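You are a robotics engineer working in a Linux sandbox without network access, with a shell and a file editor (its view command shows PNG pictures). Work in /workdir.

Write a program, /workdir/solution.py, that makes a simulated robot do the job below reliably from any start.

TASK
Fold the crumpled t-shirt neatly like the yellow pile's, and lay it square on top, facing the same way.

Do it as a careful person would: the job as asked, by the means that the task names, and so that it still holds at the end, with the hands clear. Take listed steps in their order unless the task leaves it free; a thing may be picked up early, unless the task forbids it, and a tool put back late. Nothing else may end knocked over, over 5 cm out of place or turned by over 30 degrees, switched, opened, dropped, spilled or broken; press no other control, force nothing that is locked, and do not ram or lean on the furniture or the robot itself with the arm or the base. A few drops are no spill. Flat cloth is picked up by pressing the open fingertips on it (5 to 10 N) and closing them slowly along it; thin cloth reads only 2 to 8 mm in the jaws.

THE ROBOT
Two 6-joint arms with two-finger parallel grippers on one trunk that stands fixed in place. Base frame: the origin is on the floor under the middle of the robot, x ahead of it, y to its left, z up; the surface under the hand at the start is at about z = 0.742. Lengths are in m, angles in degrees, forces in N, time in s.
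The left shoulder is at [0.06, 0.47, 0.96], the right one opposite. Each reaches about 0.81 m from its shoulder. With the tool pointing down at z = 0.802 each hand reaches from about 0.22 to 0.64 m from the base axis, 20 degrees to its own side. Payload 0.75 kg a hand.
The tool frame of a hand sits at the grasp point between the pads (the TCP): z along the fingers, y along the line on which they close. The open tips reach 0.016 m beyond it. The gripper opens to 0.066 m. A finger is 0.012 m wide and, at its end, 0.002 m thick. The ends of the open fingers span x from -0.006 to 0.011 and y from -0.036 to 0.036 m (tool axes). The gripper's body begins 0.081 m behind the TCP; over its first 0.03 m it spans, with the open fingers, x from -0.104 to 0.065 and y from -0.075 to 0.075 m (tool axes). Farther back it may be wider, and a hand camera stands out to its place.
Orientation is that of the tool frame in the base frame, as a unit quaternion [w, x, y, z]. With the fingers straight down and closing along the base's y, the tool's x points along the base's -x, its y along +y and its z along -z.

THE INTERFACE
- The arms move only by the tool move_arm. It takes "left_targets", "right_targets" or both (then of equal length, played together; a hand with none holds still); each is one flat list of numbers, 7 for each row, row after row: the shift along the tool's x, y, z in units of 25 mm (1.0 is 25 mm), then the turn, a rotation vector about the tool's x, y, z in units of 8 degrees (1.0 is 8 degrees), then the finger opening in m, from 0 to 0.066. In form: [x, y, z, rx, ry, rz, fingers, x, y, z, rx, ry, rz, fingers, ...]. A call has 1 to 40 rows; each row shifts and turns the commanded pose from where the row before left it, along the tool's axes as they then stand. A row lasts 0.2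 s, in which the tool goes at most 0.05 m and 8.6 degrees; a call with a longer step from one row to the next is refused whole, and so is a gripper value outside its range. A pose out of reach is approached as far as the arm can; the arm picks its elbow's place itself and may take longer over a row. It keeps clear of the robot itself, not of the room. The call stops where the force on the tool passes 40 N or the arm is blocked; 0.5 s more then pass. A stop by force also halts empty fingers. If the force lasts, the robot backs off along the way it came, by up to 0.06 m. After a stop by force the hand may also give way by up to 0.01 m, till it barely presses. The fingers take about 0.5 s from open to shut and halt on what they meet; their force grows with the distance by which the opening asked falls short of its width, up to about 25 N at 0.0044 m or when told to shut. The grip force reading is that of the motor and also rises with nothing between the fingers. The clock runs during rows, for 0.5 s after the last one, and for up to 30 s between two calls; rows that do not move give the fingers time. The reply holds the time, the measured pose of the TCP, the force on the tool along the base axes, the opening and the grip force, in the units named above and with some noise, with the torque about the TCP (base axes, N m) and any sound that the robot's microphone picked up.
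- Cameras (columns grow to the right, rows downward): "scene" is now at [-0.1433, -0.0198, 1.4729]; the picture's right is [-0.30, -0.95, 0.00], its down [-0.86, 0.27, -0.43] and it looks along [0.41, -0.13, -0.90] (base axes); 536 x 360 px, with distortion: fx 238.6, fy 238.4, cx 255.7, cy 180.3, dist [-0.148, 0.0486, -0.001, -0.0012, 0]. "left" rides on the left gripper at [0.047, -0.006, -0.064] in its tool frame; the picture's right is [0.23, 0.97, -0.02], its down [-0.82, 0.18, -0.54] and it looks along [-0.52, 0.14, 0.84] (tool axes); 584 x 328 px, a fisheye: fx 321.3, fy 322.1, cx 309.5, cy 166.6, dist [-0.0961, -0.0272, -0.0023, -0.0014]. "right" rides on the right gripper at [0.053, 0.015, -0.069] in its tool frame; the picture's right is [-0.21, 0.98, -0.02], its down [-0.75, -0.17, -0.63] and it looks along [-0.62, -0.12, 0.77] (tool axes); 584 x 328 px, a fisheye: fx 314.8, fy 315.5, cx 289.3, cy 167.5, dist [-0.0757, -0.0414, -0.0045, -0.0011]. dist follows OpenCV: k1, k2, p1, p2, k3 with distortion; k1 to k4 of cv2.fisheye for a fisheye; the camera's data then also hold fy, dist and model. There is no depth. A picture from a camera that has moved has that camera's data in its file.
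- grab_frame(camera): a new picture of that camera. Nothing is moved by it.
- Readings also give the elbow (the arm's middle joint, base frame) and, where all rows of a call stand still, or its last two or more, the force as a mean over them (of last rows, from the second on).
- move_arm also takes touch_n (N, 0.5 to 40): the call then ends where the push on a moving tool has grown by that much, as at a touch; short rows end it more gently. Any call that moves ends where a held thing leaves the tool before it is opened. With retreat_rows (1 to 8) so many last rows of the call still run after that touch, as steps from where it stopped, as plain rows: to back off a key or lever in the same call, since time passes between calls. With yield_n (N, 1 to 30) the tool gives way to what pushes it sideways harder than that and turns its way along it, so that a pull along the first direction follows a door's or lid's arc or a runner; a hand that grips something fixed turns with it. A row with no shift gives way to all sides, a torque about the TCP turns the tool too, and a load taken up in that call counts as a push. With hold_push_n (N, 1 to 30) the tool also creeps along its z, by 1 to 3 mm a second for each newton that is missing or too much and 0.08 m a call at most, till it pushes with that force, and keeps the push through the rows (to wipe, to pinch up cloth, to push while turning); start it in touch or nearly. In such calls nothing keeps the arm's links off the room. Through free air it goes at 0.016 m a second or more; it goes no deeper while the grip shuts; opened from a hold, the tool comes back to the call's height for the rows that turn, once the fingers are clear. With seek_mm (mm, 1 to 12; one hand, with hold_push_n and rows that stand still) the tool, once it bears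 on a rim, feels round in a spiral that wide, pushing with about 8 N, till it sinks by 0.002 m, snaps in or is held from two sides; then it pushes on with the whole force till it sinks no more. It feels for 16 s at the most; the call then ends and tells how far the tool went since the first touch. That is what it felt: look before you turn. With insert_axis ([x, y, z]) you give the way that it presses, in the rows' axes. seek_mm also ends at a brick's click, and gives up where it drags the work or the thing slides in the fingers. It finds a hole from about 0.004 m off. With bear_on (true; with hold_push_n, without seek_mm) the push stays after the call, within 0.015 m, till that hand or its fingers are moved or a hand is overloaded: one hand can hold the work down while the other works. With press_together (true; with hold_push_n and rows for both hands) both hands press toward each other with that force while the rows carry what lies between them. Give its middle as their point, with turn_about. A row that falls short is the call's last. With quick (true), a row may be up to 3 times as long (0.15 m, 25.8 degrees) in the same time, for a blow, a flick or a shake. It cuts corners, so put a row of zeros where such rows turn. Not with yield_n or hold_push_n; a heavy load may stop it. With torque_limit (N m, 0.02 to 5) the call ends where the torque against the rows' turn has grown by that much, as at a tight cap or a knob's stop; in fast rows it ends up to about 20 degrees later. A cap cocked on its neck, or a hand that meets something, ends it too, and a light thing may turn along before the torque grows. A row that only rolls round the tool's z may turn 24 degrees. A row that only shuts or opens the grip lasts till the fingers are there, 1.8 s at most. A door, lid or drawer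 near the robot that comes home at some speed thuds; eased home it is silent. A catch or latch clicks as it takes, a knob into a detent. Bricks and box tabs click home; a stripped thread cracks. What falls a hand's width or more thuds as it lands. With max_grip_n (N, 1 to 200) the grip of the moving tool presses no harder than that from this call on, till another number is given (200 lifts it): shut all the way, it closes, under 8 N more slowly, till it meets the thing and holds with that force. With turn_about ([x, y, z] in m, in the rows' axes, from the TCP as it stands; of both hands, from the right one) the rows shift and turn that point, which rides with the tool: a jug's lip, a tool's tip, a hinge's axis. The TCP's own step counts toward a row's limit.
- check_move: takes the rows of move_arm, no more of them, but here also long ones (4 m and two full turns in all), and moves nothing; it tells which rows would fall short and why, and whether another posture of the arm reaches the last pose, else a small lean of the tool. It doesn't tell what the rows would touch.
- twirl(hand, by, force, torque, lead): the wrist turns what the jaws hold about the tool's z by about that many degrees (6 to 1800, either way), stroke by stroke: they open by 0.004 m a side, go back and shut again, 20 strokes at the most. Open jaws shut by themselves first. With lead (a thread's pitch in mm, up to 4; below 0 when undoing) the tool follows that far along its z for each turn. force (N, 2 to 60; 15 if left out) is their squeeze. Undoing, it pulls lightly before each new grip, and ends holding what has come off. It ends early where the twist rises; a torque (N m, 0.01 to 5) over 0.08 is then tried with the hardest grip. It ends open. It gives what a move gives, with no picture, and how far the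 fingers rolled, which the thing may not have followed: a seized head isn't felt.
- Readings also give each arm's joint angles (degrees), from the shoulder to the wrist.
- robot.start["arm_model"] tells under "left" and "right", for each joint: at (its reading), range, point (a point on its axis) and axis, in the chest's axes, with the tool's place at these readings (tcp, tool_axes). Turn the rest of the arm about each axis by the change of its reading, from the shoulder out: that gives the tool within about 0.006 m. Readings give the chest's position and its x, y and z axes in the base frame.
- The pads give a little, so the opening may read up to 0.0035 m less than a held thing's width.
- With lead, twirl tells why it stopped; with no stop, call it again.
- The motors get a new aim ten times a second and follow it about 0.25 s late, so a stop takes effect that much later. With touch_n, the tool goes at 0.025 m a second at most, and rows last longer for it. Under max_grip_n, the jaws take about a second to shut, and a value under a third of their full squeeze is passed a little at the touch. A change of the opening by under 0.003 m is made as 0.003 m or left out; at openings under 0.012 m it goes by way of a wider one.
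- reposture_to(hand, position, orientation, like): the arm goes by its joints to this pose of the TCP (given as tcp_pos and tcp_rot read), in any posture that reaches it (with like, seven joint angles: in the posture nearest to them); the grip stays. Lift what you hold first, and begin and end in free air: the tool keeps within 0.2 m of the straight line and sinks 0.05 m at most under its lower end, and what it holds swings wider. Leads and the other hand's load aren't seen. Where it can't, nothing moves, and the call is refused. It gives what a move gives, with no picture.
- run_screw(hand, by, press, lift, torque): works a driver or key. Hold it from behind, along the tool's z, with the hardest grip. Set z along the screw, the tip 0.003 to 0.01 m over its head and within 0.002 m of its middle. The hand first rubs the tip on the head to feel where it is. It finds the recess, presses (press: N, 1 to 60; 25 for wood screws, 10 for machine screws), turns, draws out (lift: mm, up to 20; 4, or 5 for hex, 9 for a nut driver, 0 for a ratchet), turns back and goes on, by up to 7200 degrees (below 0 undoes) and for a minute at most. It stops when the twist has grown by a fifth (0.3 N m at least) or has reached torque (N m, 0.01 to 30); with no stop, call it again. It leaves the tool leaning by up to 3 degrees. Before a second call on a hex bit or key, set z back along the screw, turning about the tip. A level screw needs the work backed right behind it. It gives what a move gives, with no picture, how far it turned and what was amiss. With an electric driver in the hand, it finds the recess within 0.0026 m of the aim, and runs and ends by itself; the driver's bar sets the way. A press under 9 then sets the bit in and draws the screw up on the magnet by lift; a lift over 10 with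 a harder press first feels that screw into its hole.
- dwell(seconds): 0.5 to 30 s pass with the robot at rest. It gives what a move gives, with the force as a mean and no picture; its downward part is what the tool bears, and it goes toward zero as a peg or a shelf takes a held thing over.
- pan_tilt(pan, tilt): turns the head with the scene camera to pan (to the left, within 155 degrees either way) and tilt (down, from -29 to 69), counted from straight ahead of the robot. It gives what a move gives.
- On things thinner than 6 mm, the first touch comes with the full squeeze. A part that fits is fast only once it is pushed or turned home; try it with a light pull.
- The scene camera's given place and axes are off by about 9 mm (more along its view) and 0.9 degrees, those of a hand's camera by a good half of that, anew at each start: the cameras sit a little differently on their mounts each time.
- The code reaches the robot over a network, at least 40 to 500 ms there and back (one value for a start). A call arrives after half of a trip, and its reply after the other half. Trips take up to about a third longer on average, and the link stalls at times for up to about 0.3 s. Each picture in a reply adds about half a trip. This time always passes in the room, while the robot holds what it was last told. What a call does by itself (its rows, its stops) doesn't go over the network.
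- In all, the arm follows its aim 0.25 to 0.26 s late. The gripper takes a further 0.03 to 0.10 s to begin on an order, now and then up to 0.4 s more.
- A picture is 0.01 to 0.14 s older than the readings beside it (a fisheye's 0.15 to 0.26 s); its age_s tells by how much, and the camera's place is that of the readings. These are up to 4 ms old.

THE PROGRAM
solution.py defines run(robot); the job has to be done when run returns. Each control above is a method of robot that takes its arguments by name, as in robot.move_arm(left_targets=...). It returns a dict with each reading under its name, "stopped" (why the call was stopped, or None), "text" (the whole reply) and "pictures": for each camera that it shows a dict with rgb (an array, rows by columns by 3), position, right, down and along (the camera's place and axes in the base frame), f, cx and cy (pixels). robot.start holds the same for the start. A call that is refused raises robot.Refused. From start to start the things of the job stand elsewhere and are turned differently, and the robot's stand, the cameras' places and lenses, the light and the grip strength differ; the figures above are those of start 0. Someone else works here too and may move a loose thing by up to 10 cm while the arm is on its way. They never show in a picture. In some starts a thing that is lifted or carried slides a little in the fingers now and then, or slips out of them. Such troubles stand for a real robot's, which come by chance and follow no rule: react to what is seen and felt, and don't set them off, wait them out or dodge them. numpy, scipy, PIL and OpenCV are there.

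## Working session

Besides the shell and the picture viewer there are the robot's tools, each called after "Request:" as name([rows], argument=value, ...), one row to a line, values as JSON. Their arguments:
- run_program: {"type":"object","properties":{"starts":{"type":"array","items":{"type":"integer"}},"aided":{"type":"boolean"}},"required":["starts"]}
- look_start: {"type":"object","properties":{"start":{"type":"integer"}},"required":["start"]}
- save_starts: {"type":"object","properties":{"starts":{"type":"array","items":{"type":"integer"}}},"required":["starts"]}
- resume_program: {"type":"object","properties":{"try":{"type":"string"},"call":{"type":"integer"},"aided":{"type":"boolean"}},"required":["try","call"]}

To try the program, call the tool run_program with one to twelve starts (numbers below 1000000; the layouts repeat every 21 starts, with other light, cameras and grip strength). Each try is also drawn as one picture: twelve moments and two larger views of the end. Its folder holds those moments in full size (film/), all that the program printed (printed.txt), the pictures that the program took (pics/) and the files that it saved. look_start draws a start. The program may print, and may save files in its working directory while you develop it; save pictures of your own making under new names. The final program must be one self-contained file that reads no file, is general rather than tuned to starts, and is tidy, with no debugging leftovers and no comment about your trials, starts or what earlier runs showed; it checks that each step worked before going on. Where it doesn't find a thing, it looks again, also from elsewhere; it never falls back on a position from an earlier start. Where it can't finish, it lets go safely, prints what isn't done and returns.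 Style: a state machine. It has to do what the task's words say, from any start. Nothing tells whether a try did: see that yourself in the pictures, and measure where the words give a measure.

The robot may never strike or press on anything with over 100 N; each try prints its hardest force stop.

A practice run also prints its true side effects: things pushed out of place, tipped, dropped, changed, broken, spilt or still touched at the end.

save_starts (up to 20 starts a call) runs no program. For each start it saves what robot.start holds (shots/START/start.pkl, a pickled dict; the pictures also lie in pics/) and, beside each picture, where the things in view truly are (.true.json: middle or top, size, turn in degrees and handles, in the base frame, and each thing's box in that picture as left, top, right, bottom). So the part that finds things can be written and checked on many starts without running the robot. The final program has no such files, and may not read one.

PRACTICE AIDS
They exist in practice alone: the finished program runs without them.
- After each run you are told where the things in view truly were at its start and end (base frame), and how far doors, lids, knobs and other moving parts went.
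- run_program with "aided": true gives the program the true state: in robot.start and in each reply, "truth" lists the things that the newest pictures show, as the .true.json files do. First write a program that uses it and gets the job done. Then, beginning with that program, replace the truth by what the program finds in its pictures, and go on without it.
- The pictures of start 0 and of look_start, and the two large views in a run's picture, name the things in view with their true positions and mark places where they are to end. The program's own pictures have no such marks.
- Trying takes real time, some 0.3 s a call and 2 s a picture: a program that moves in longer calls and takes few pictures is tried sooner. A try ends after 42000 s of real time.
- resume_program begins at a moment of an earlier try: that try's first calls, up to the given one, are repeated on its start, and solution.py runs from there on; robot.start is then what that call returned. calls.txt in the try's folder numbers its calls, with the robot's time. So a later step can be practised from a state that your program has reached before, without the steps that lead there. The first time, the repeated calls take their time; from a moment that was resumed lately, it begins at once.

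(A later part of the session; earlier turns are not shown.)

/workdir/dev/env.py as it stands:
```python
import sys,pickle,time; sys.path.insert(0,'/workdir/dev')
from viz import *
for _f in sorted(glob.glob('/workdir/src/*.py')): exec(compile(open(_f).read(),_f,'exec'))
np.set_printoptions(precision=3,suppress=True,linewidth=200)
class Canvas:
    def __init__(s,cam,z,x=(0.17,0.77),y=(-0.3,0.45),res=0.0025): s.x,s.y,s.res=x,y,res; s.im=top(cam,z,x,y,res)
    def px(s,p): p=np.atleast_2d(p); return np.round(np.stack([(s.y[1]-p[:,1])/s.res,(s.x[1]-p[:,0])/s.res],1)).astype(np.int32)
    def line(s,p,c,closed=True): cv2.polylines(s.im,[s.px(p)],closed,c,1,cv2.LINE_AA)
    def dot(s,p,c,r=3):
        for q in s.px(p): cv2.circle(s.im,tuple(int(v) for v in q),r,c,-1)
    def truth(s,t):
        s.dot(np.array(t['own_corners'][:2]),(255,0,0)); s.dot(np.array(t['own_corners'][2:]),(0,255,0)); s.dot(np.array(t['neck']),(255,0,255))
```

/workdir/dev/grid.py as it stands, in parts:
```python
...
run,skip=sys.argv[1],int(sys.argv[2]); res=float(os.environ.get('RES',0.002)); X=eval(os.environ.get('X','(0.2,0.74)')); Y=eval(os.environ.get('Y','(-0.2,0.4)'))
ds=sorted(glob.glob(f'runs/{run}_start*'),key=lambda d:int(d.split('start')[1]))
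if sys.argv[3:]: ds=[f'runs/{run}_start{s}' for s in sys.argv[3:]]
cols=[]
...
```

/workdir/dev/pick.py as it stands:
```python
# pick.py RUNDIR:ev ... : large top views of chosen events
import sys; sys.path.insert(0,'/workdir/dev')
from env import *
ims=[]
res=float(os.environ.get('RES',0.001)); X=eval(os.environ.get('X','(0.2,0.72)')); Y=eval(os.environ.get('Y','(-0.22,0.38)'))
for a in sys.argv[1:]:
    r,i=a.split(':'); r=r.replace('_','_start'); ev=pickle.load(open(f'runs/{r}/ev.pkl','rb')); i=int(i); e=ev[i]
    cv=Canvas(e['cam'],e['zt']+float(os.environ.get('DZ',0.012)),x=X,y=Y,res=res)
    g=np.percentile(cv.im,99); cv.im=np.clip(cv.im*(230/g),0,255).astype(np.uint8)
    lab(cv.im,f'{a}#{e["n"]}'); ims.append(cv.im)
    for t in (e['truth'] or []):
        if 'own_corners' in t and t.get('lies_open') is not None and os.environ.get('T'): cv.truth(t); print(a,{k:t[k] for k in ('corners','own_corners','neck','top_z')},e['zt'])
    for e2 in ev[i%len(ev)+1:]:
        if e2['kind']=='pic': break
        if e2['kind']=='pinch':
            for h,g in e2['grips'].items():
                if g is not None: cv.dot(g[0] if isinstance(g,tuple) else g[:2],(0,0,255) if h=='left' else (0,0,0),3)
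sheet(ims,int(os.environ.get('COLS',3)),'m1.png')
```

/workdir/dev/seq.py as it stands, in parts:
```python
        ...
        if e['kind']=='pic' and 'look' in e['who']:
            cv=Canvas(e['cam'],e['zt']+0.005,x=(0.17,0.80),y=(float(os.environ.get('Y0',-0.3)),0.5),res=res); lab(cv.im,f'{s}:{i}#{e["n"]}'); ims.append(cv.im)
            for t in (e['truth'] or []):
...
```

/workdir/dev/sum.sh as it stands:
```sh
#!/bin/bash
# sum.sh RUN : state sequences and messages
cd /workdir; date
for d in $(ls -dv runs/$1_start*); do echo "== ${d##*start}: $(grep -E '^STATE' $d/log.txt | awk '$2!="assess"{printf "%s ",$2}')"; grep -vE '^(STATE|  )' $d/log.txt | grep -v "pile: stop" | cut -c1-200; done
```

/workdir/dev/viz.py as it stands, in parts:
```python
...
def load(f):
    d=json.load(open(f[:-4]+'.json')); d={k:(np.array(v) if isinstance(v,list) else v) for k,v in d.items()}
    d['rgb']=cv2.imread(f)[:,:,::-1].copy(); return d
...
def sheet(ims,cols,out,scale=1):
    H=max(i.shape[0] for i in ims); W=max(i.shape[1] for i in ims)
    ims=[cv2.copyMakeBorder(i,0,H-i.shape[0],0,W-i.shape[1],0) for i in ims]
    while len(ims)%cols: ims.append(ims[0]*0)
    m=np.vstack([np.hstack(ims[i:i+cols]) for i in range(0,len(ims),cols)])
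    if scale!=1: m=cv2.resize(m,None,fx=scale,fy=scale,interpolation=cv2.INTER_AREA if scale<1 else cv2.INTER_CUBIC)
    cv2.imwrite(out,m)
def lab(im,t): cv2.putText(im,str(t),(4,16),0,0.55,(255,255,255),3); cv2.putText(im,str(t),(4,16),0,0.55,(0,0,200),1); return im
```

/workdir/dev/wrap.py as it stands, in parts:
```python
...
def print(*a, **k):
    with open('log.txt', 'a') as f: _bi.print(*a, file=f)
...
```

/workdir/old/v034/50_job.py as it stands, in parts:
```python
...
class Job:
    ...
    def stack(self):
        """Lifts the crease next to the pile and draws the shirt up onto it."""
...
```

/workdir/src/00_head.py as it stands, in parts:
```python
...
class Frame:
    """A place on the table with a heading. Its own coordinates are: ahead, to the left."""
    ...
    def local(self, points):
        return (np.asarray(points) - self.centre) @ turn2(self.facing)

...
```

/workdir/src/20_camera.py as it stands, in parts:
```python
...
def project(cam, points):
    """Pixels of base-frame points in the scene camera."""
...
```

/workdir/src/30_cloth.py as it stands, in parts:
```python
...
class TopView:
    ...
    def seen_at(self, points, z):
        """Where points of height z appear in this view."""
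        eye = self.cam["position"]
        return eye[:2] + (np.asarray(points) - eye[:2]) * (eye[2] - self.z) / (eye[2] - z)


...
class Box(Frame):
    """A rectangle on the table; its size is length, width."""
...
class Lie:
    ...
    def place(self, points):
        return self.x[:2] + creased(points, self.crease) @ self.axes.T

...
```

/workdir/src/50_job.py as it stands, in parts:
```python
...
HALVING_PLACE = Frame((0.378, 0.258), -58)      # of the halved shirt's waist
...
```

```bash
cd /workdir && dev/sum.sh 036 | sed 's/array//g' | grep -v "^PUSH" | cut -c1-260
```

```text
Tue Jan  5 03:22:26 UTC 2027
== 0: survey open_heap spread_by_hem fold_in_half bring_pile bring_pile fold_onto_pile inspect return_pile return_pile return_pile 
HALVED 0.59 (([0.432, 0.166]), -56.2, ([0.226, 0.193]), ([ 0.005, -0.   ]))
HALVED 0.59 (([0.432, 0.166]), -56.3, ([0.226, 0.189]), ([0.005, 0.   ]))
BOX [ 0.347 -0.129] -16.0 [0.236 0.183] sun [0.027 0.018] fill 0.921
BOX [ 0.323 -0.253] -2.5 [0.237 0.193] sun [0.026 0.012] fill 0.909
BOX [ 0.302 -0.255] 0.5 [0.225 0.194] sun [0.019 0.011] fill 0.926
== 1: survey open_heap spread_by_hem fold_in_half bring_pile bring_pile fold_onto_pile inspect return_pile return_pile return_pile 
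HALVED 0.59 (([0.421, 0.177]), -58.2, ([0.214, 0.186]), ([-0.01, -0.  ]))
HALVED 0.59 (([0.422, 0.178]), -58.0, ([0.214, 0.186]), ([-0.009,  0.   ]))
BOX [ 0.356 -0.126] -12.4 [0.242 0.194] sun [0.009 0.003] fill 0.885
BOX [ 0.392 -0.31 ] 19.2 [0.236 0.211] sun [ 0.003 -0.007] fill 0.884
BOX [ 0.476 -0.29 ] -2.0 [0.259 0.199] sun [ 0.02  -0.003] fill 0.87
== 2: survey open_heap spread_by_hem recover spread_by_hem recover spread_by_hem recover spread_by_hem 
spread_by_hem: a pinch came up empty
spread_by_hem: a pinch came up empty
spread_by_hem: a pinch came up empty
The shirt is not folded on the pile: dev limit spread_by_hem.
== 3: survey open_heap spread_by_hem fold_in_half bring_pile bring_pile bring_pile recover bring_pile fold_onto_pile inspect return_pile return_pile return_pile return_pile 
HALVED 0.58 (([0.425, 0.171]), -54.4, ([0.221, 0.187]), ([-0.008, -0.   ]))
bring_pile: a move fell short (stopped in row 9 (right hand): the force on the tool passed its limit at 43 N (the readings are from after the stop); the commanded pose is now the measured one)
HALVED 0.58 (([0.425, 0.171]), -54.4, ([0.221, 0.186]), ([-0.008, -0.   ]))
HALVED 0.58 (([0.426, 0.172]), -54.4, ([0.221, 0.186]), ([-0.008,  0.   ]))
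BOX [ 0.351 -0.122] -14.1 [0.234 0.186] sun [ 0.012 -0.004] fill 0.934
BOX [ 0.352 -0.272] 3.1 [0.231 0.192] sun [ 0.011 -0.013] fill 0.925
BOX [ 0.4   -0.429] 15.7 [0.227 0.213] sun [ 0.008 -0.018] fill 0.914
BOX [ 0.505 -0.411] 1.5 [0.249 0.204] sun [ 0.023 -0.016] fill 0.897
== 4: survey open_heap spread_by_hem fold_in_half bring_pile bring_pile fold_onto_pile inspect return_pile return_pile return_pile return_pile 
HALVED 0.56 (([0.432, 0.176]), -53.6, ([0.213, 0.185]), ([-0.006, -0.   ]))
HALVED 0.56 (([0.431, 0.176]), -53.6, ([0.213, 0.185]), ([-0.007,  0.   ]))
BOX [ 0.357 -0.114] -24.1 [0.225 0.213] sun [ 0.009 -0.005] fill 0.884
BOX [ 0.325 -0.23 ] -17.3 [0.234 0.208] sun [ 0.011 -0.006] fill 0.875
BOX [ 0.303 -0.362] -13.9 [0.229 0.212] sun [ 0.012 -0.007] fill 0.877
BOX [ 0.339 -0.291] -35.9 [0.233 0.203] sun [ 0.014 -0.003] fill 0.912
== 5: survey open_heap spread_by_hem fold_in_half bring_pile bring_pile fold_onto_pile inspect return_pile return_pile return_pile 
HALVED 0.57 (([0.427, 0.174]), -55.8, ([0.21 , 0.185]), ([-0.006,  0.   ]))
HALVED 0.56 (([0.427, 0.174]), -55.8, ([0.21 , 0.184]), ([-0.007, -0.   ]))
BOX [ 0.361 -0.126] -13.7 [0.222 0.175] sun [0.007 0.001] fill 0.932
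BOX [ 0.352 -0.254] -6.3 [0.221 0.181] sun [ 0.009 -0.   ] fill 0.92
BOX [ 0.36  -0.412] -3.6 [0.221 0.195] sun [ 0.011 -0.006] fill 0.912
== 7: survey open_heap spread_by_hem fold_in_half bring_pile bring_pile fold_onto_pile inspect return_pile return_pile return_pile return_pile 
HALVED 0.59 (([0.413, 0.177]), -57.6, ([0.211, 0.187]), ([-0.001, -0.   ]))
HALVED 0.59 (([0.413, 0.178]), -57.6, ([0.211, 0.185]), ([-0.001,  0.   ]))
BOX [ 0.358 -0.117] -21.0 [0.231 0.198] sun [ 0.023 -0.   ] fill 0.916
BOX [ 0.347 -0.219] 3.3 [0.231 0.198] sun [ 0.021 -0.007] fill 0.913
BOX [ 0.39  -0.345] 31.5 [0.216 0.218] sun [ 0.01  -0.018] fill 0.936
BOX [ 0.504 -0.299] 13.5 [0.247 0.205] sun [ 0.029 -0.013] fill 0.913
== 8: survey open_heap spread_by_hem fold_in_half bring_pile bring_pile fold_onto_pile inspect return_pile return_pile return_pile 
HALVED 0.59 (([0.433, 0.169]), -57.5, ([0.219, 0.189]), ([-0.001,  0.   ]))
HALVED 0.59 (([0.432, 0.169]), -57.5, ([0.219, 0.188]), ([-0.001,  0.   ]))
BOX [ 0.355 -0.126] -14.3 [0.232 0.2  ] sun [ 0.016 -0.003] fill 0.915
BOX [ 0.395 -0.278] 43.2 [0.216 0.23 ] sun [ 0.008 -0.012] fill 0.926
BOX [ 0.412 -0.267] 38.8 [0.224 0.232] sun [ 0.015 -0.012] fill 0.916
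== 11: survey open_heap spread_by_hem fold_in_half bring_pile bring_pile bring_pile fold_onto_pile inspect return_pile return_pile return_pile return_pile 
HALVED 0.52 (([0.417, 0.169]), -57.6, ([0.222, 0.188]), ([-0.006,  0.   ]))
HALVED 0.52 (([0.416, 0.168]), -57.6, ([0.222, 0.187]), ([-0.007, -0.   ]))
BOX [ 0.355 -0.119] -16.3 [0.233 0.201] sun [ 0.007 -0.002] fill 0.921
BOX [ 0.355 -0.226] 1.7 [0.233 0.204] sun [ 0.005 -0.003] fill 0.891
BOX [ 0.397 -0.347] 18.9 [0.227 0.219] sun [-0.    -0.008] fill 0.896
BOX [ 0.437 -0.332] -1.4 [0.247 0.207] sun [ 0.015 -0.004] fill 0.885
== 13: survey open_heap spread_by_hem fold_in_half bring_pile bring_pile fold_onto_pile inspect return_pile return_pile return_pile 
HALVED 0.58 (([0.428, 0.179]), -58.2, ([0.218, 0.186]), ([-0.015, -0.   ]))
HALVED 0.58 (([0.429, 0.18 ]), -58.2, ([0.218, 0.185]), ([-0.015,  0.   ]))
BOX [ 0.358 -0.122] -11.7 [0.242 0.204] sun [ 0.004 -0.001] fill 0.88
BOX [ 0.388 -0.266] 27.0 [0.229 0.214] sun [-0.002 -0.008] fill 0.914
BOX [ 0.439 -0.25 ] -6.6 [0.255 0.205] sun [0.013 0.001] fill 0.866
== 15: survey open_heap spread_by_hem fold_in_half bring_pile bring_pile bring_pile fold_onto_pile inspect return_pile return_pile return_pile 
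HALVED 0.51 (([0.414, 0.169]), -56.1, ([0.215, 0.189]), ([0.007, 0.   ]))
HALVED 0.51 (([0.414, 0.169]), -56.0, ([0.215, 0.186]), ([ 0.008, -0.   ]))
BOX [ 0.342 -0.118] -13.2 [0.231 0.188] sun [0.037 0.01 ] fill 0.925
BOX [ 0.356 -0.259] 21.9 [0.221 0.208] sun [0.031 0.001] fill 0.912
BOX [ 0.298 -0.28 ] 16.4 [0.223 0.207] sun [0.028 0.   ] fill 0.882
== 19: survey open_heap spread_by_hem fold_in_half bring_pile bring_pile fold_onto_pile inspect return_pile return_pile return_pile 
HALVED 0.57 (([0.429, 0.178]), -58.3, ([0.221, 0.19 ]), ([0.001, 0.   ]))
HALVED 0.57 (([0.43 , 0.178]), -58.3, ([0.221, 0.187]), ([0.001, 0.   ]))
BOX [ 0.353 -0.129] -16.8 [0.224 0.193] sun [0.014 0.002] fill 0.911
BOX [ 0.322 -0.277] -14.1 [0.226 0.193] sun [ 0.016 -0.001] fill 0.915
BOX [ 0.284 -0.469] -12.3 [0.221 0.208] sun [ 0.014 -0.003] fill 0.884
```

```bash
cd /workdir; mkdir -p old/v036; cp src/*.py old/v036/
cat > dev/res.py <<'E'
# res.py RUN [starts] : the packet on the pile at inspection, in the pile's frame
import sys,re; sys.path.insert(0,'/workdir/dev')
from env import *
run=sys.argv[1]; MODE=os.environ.get('MODE','insp')
ds=sorted(glob.glob(f'runs/{run}_start*'),key=lambda d:int(d.split('start')[1]))
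if sys.argv[2:]: ds=[f'runs/{run}_start{s}' for s in sys.argv[2:]]
res=float(os.environ.get('RES',0.0008)); ims=[]
def patch(cam,F,z,hu=0.17,hv=0.15):
    u,v=np.meshgrid(np.arange(hu,-hu,-res),np.arange(hv,-hv,-res),indexing='ij'); P=F.place(np.stack([u,v],-1))
    uv=project(cam,np.dstack([P,np.full(u.shape,z)])).astype(np.float32); im=cv2.remap(cam['rgb'],uv[...,0],uv[...,1],cv2.INTER_CUBIC)
    im=np.clip(im*(230/np.percentile(im,99)),0,255).astype(np.uint8)
    eye=cam['position']
    def px(p,h):
        q=F.local(eye[:2]+(np.atleast_2d(p)-eye[:2])*(eye[2]-z)/(eye[2]-h)); return np.round(np.stack([(hv-q[:,1])/res,(hu-q[:,0])/res],1)).astype(np.int32)
    return im,px
for d in ds:
    ev=pickle.load(open(d+'/ev.pkl','rb')); pics=[(i,e) for i,e in enumerate(ev) if e['kind']=='pic']
    for k,(i,e) in enumerate(pics):
        if 'inspect' not in e['who']: continue
        P=Box(*e['pile']); s=d.split('start')[1]
        if MODE=='half':
            i,e=pics[k-1]; im,px=patch(e['cam'],Frame(HALVING_PLACE.place([0.1,0]),HALVING_PLACE.facing),e['zt']+0.013,0.15,0.26)
            for g in ev[i+1]['grips'].values(): cv2.circle(im,tuple(map(int,px(g[0],e['zt']+0.013)[0])),3,(0,0,0),-1)
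        else:
            im,px=patch(e['cam'],P,e['zt']+0.06); cv2.polylines(im,[px(P.corners,e['zt']+0.055)],True,(255,255,255),1,cv2.LINE_AA)
        for t in e['truth'] or []:
            if 'own_corners' in t:
                for p,c in zip(t['own_corners']+[t['neck']]+t['corners'],[(255,0,0)]*2+[(0,255,0)]*2+[(255,0,255)]+[(0,0,0)]*4): cv2.circle(im,tuple(map(int,px(p[:2],p[2])[0])),2,c,-1)
                if MODE=='insp': print(s,'corners',np.round(P.local(np.array(t['corners'])[:,:2])*1000).astype(int).tolist(),'neck',P.local(t['neck'][:2]),'c',P.local(t['centre'][:2]),'h',round(t['top_z']-e['zt']-0.042,3),t['lies_open'])
        lab(im,f'{s}:{i}#{e["n"]}'); ims.append(im)
sheet(ims,int(os.environ.get('COLS',4)),'m1.png')
E
python3 dev/res.py 036
```

```text
0 corners [[-97, -82], [87, -99], [101, 80], [-109, 68]] neck [0.101 0.002] c [-0.006 -0.007] h 0.048 0.25
1 corners [[-103, -63], [111, -92], [110, 79], [-108, 88]] neck [0.092 0.   ] c [-0.007  0.002] h 0.037 0.28
3 corners [[-109, -74], [80, -96], [109, 81], [-107, 80]] neck [ 0.101 -0.01 ] c [-0.006 -0.001] h 0.038 0.28
4 corners [[-113, -78], [104, -94], [97, 100], [-123, 90]] neck [0.084 0.   ] c [-0.014  0.005] h 0.037 0.31
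5 corners [[-112, -77], [102, -89], [102, 76], [-107, 88]] neck [ 0.088 -0.008] c [-0.014 -0.001] h 0.039 0.27
7 corners [[-109, -77], [100, -97], [85, 101], [-103, 88]] neck [ 0.097 -0.   ] c [-0.01   0.005] h 0.043 0.29
8 corners [[-109, -88], [92, -98], [78, 94], [-115, 88]] neck [ 0.093 -0.015] c [-0.017 -0.007] h 0.041 0.29
11 corners [[-108, -72], [74, -106], [111, 76], [-118, 91]] neck [0.099 0.005] c [-0.013  0.008] h 0.034 0.3
13 corners [[-104, -76], [104, -95], [103, 90], [-120, 89]] neck [ 0.084 -0.   ] c [-0.015 -0.003] h 0.048 0.3
15 corners [[-95, -75], [78, -95], [104, 92], [-108, 84]] neck [0.103 0.015] c [-0.004  0.003] h 0.044 0.26
19 corners [[-107, -85], [86, -112], [78, 91], [-120, 74]] neck [ 0.098 -0.004] c [-0.009 -0.008] h 0.031 0.28
```

View /workdir/m1.png

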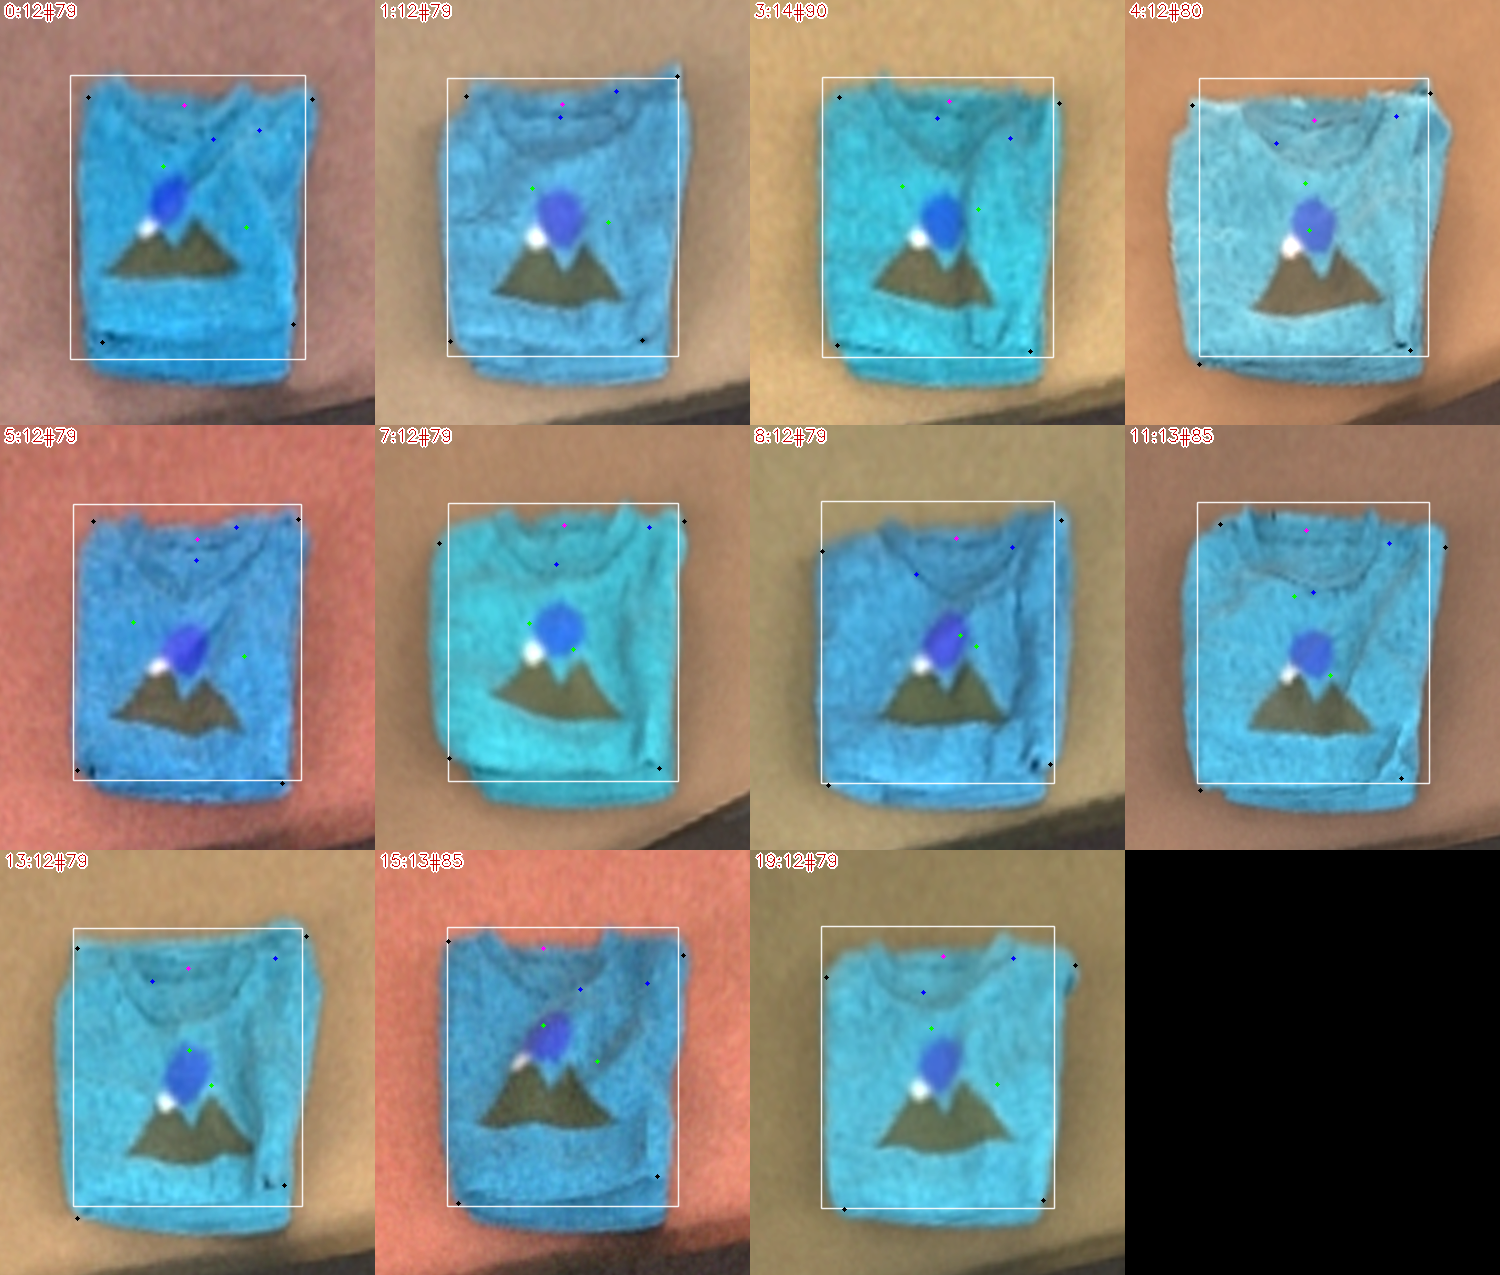

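View /workdir/runs/036_start5/film.png

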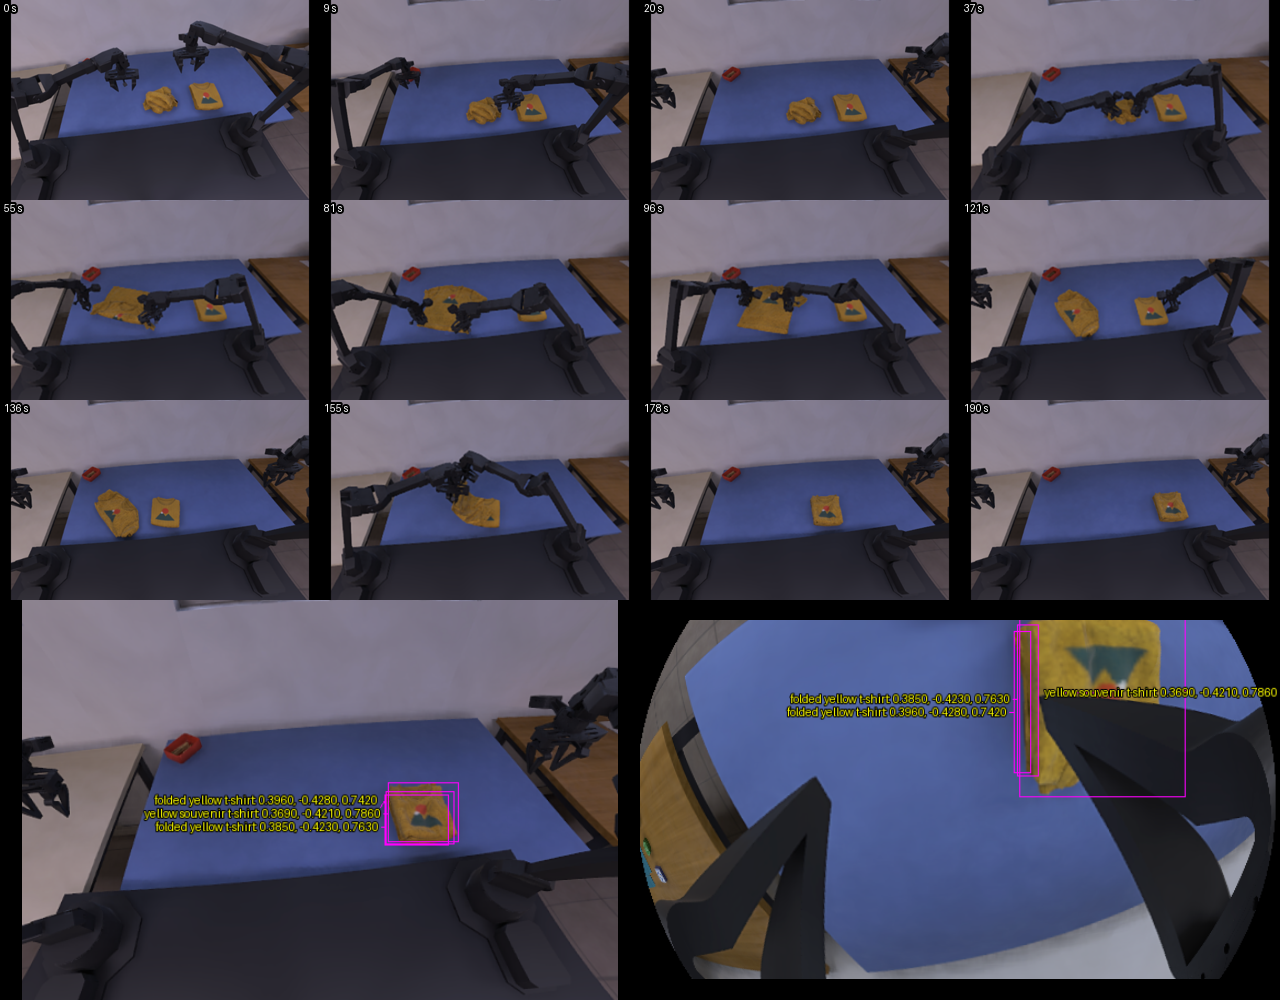

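```bash
cd /workdir && sed -i "s/im=cv2.remap(cam\['rgb'\],/im=cv2.remap(np.ascontiguousarray(cam['rgb'][...,::-1]),/" dev/res.py && cat > dev/side.py <<'E'
import sys; sys.path.insert(0,'/workdir/dev')
from viz import *
ims=[]
for d in sorted(glob.glob(f'runs/{sys.argv[1]}_start*'),key=lambda d:int(d.split('start')[1])):
    for f in sorted(glob.glob(d+'/pics/*_left.png')+glob.glob(d+'/pics/*_right.png')):
        if '/000_' in f: continue
        a=cv2.imread(f); a=np.clip(a*(230/np.percentile(a,99)),0,255).astype(np.uint8); lab(a,d.split('start')[1]); ims.append(a)
sheet(ims,3,'m2.png')
E
python3 dev/side.py 036; MODE=half RES=0.0012 python3 dev/res.py 036
```

```text
(no output)
```

View /workdir/m2.png

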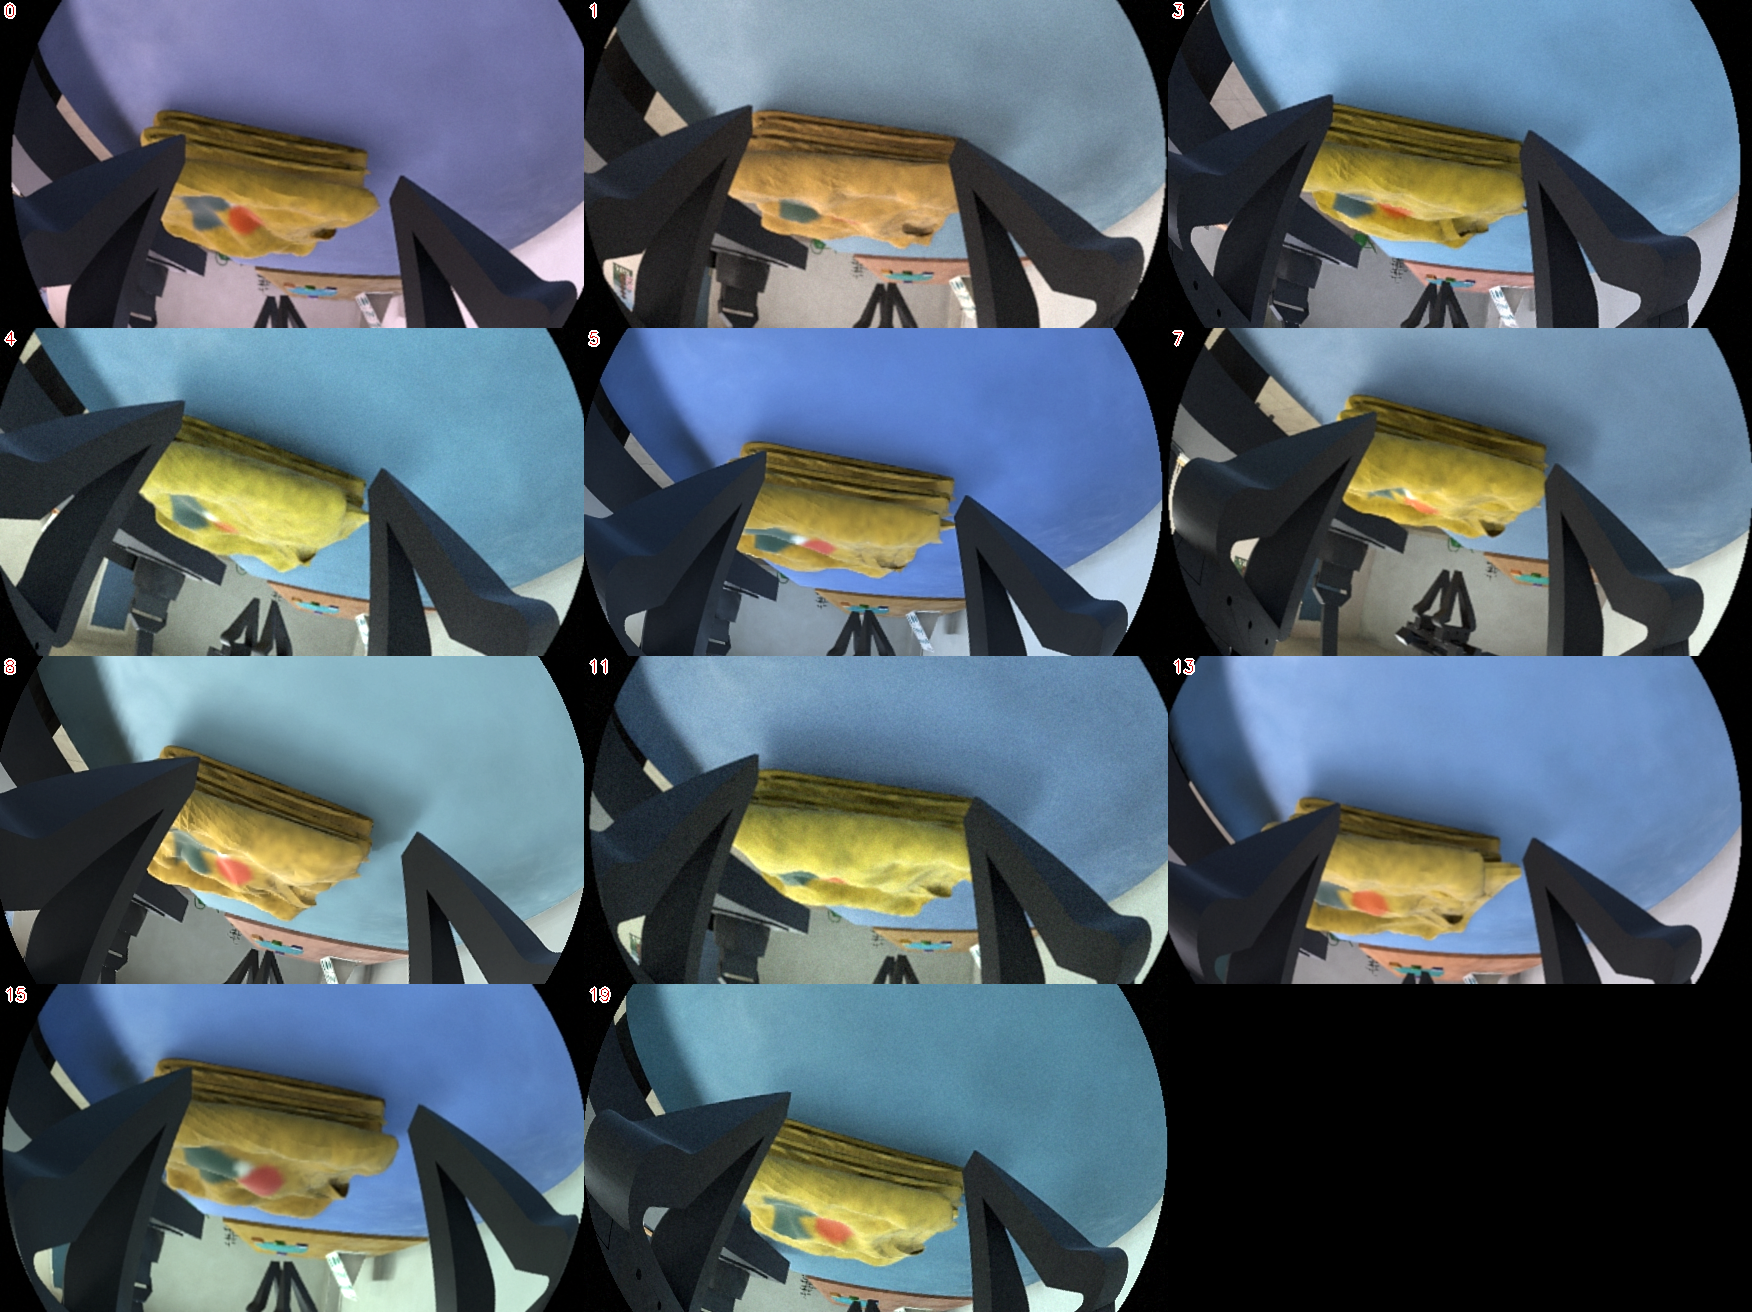

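View /workdir/m1.png

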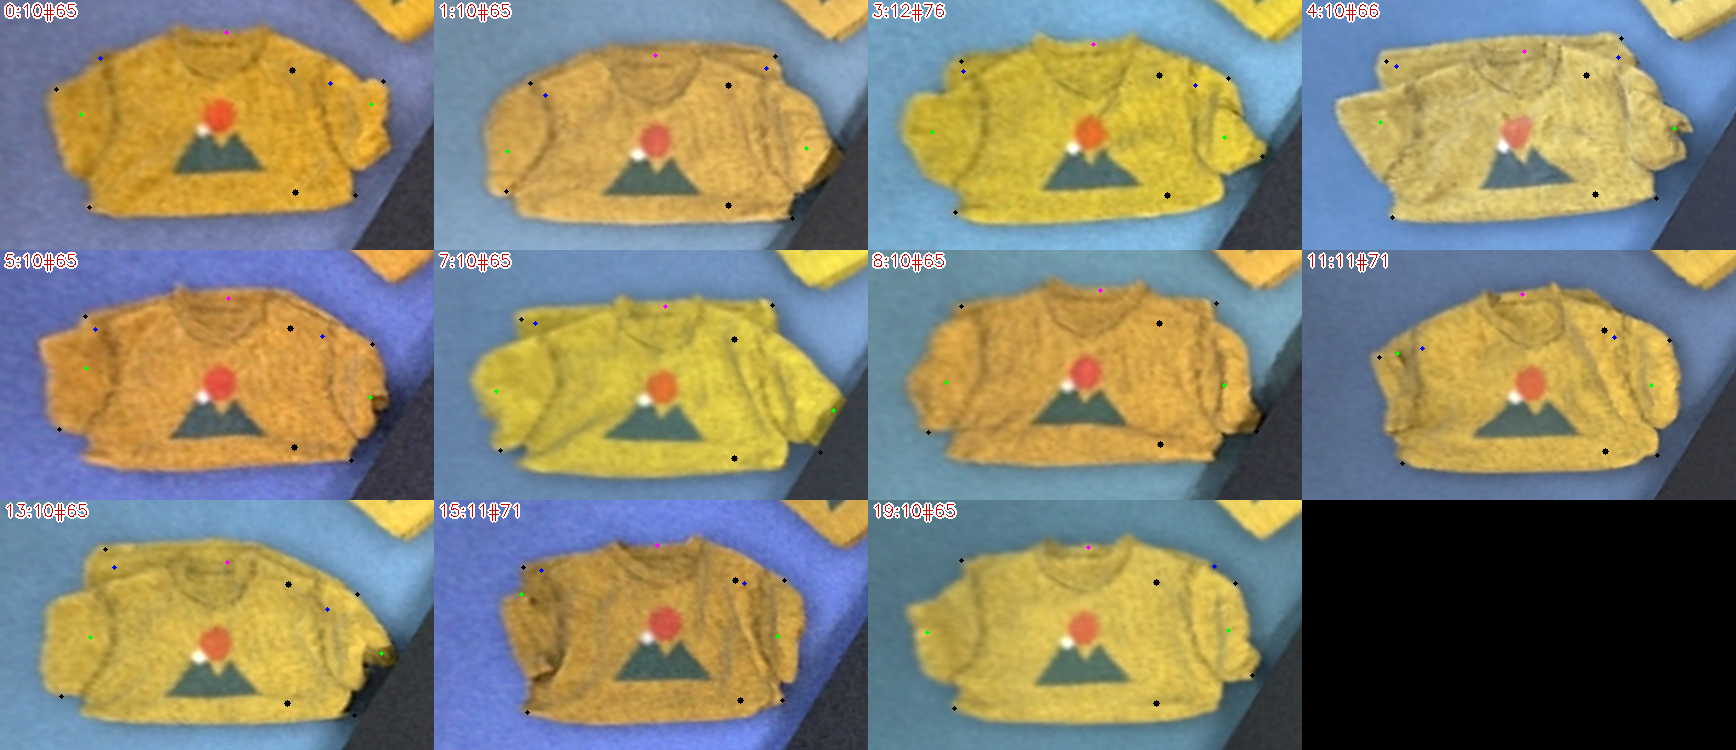

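```bash
cd /workdir && grep -B9 -A3 "passed its limit" runs/036_start3/log.txt | head -16 | cut -c1-260; grep PUSH runs/036_start3/log.txt | cut -c1-120; grep -A14 "^  pinch" runs/036_start2/log.txt | tail -48 | grep -E "pinch|hold_push" -A2 | cut -c1-230; X="(0.2,0.8)" Y="(-0.2,0.5)" RES=0.0016 COLS=4 T=1 python3 dev/pick.py 036_2:3 036_2:5 036_2:7 036_5:3 >/dev/null
```

```text
  #63 t=116.2 w=1082 rows=6 {'quick': True} 
       r goal [ 0.27 -0.6   1.06  0.    0.  ] err [ -2.   0. -14.] F [0.1, 0.6, -1.1] w 0.0658 0.1 J [-32, -20, 0, 110, 0, 92, -32]
  picture 9 call #64 find_pile/_bp2
PUSH 90 0.25 len 0.14 aim [ 0.35  -0.302] 0 miss [-0.009  0.004] 0.8 skew 5.6 [(array([ 0.   , -0.005]), 0), (array([ 0.007, -0.005]), -1)]
STATE bring_pile call 64 wall 1083
  #65 t=118.0 w=1084 rows=4 {'quick': True} 
       r goal [ 0.328 -0.425  0.897 82.934 12.   ] err [ 0. -1. -2.] F [1.5, -0.1, 1.0] w 0.0658 0.1 J [0, -10, 0, 132, 14, 57, -91]
  #66 t=119.4 w=1086 rows=4  
       r goal [ 0.328 -0.425  0.745 82.934 12.   ] err [ 1.  2. -3.] F [0.9, 0.5, 0.8] w 0.0658 0.1 J [0, 17, 0, 140, 31, 25, -112]
  #67 t=121.8 w=1090 rows=9  ['stopped in row 9 (right hand): the force on the tool passed its limit at 43 N (the readings are from after the stop); the commanded pose is now the measured one']
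       r goal [ 0.337 -0.219  0.745 70.42  12.   ] err [ -7. -50.  -5.] F [-0.1, 0.0, 0.1] w 0.0658 0.1 J [32, 22, 0, 130, 20, 23, -58]
PUSH 90 0.43 len 0.18 aim [ 0.372 -0.125] -12 miss [0. 0.] 0.0 skew 5.6 [(array([ 0.008, -0.18 ]), 13), (array([ 0.015, -0.179]), 12)]
bring_pile: a move fell short (stopped in row 9 (right hand): the force on the tool passed its limit at 43 N (the readings are from after the stop); the commanded pose is now the measured one)
STATE recover call 67 wall 1090
STATE assess call 67 wall 1090
  #68 t=123.9 w=1092 rows=7 {'quick': True} 
PUSH 180 0.2 len 0.18 aim [ 0.357 -0.421] 2 miss [ 0.001 -0.025] 7.2 skew 5.0 [(array([ 0.   , -0.006]), 0), (array([0.0
PUSH 90 0.25 len 0.14 aim [ 0.35  -0.302] 0 miss [-0.009  0.004] 0.8 skew 5.6 [(array([ 0.   , -0.005]), 0), (array([ 0.
PUSH 90 0.43 len 0.18 aim [ 0.372 -0.125] -12 miss [0. 0.] 0.0 skew 5.6 [(array([ 0.008, -0.18 ]), 13), (array([ 0.015, 
PUSH 90 0.37 len 0.05 aim [ 0.372 -0.125] -12 miss [ 0.003 -0.002] -0.7 skew 5.1 []
PUSH -90 0.43 len 0.15 aim [ 0.37 -0.28] 6 miss [ 0.006 -0.001] -1.9 skew 3.8 []
PUSH -90 0.46 len 0.17 aim [ 0.421 -0.441] 17 miss [0.003 0.003] -0.3 skew 3.5 [(array([-0.001, -0.005]), 2), (array([ 0
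PUSH 0 0.48 len 0.12 aim [ 0.54  -0.421] 2 miss [ 0.001 -0.   ] 0.6 skew 4.0 [(array([ 0.001, -0.005]), 2)]
  pinch {'left': array([  0.641,   0.233,   0.74 , -50.96 ,  16.   ,   0.035,   0.   ]), 'right': array([ 0.57 , -0.015,  0.74 , 39.04 , 32.   ,  0.035,  0.   ])} () {}
  #35 t=55.6 w=381 rows=9 {'quick': True} 
       l goal [  0.641   0.233   0.84  -50.96   16.   ] err [ -1.   1. -13.] F [-3.9, 1.5, 0.3] w 0.0347 0.2 J [18, 58, 0, 38, 9, 72, -34]
--
  #38 t=64.5 w=511 rows=6 {'hold_push_n': 6} 
       l goal [  0.638   0.235   0.75  -50.96   16.   ] err [  1.  -5. -12.] F [-5.4, 2.5, 7.7] w 0.0 18.1 J [19, 64, 0, 44, 11, 59, -37]
       r goal [ 0.571 -0.015  0.751 39.04  32.   ] err [-2.  3. -4.] F [-3.5, -3.8, 7.9] w 0.003 33.0 J [43, 63, 0, 50, -3, 36, 6]
spread_by_hem: a pinch came up empty
STATE recover call 38 wall 511
--
  pinch {'left': array([  0.648,   0.236,   0.74 , -48.026,  18.   ,   0.035,   0.   ]), 'right': array([ 0.57 , -0.006,  0.74 , 41.974, 34.   ,  0.035,  0.   ])} () {}
  #42 t=72.4 w=541 rows=9 {'quick': True} 
       l goal [  0.648   0.236   0.84  -48.026  18.   ] err [ -6.   7. -11.] F [-3.4, 1.0, -0.6] w 0.035 0.1 J [18, 55, 0, 44, 10, 67, -33]
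--
  #45 t=77.5 w=602 rows=6 {'hold_push_n': 6} 
       l goal [  0.646   0.232   0.751 -48.026  18.   ] err [  2.  -2. -13.] F [-6.0, 2.1, 7.2] w 0.0 26.1 J [18, 65, 0, 43, 10, 57, -34]
       r goal [ 0.57  -0.007  0.751 41.974 34.   ] err [ 2.  1. -3.] F [-3.4, -3.5, 6.1] w 0.0031 33.1 J [42, 63, 0, 51, 0, 33, 0]
spread_by_hem: a pinch came up empty
STATE recover call 45 wall 602
--
  pinch {'left': array([  0.654,   0.234,   0.74 , -47.995,  20.   ,   0.035,   0.   ]), 'right': array([ 0.576, -0.007,  0.74 , 42.005, 36.   ,  0.035,  0.   ])} () {}
  #49 t=85.3 w=632 rows=9 {'quick': True} 
       l goal [  0.654   0.234   0.84  -47.995  20.   ] err [-4.  3. -9.] F [-5.7, 1.0, 0.3] w 0.035 0.1 J [18, 56, 0, 42, 10, 66, -33]
--
  #52 t=94.3 w=736 rows=6 {'hold_push_n': 6} 
       l goal [  0.653   0.234   0.745 -47.995  20.   ] err [ 4. -5. -8.] F [-4.7, 2.0, 7.3] w 0.0 25.9 J [18, 65, 0, 43, 12, 55, -36]
       r goal [ 0.575 -0.004  0.749 42.005 36.   ] err [ 4. -2. -1.] F [-3.9, -3.2, 8.5] w 0.0046 3.9 J [42, 63, 0, 51, 0, 30, 1]
spread_by_hem: a pinch came up empty
STATE recover call 52 wall 736
```

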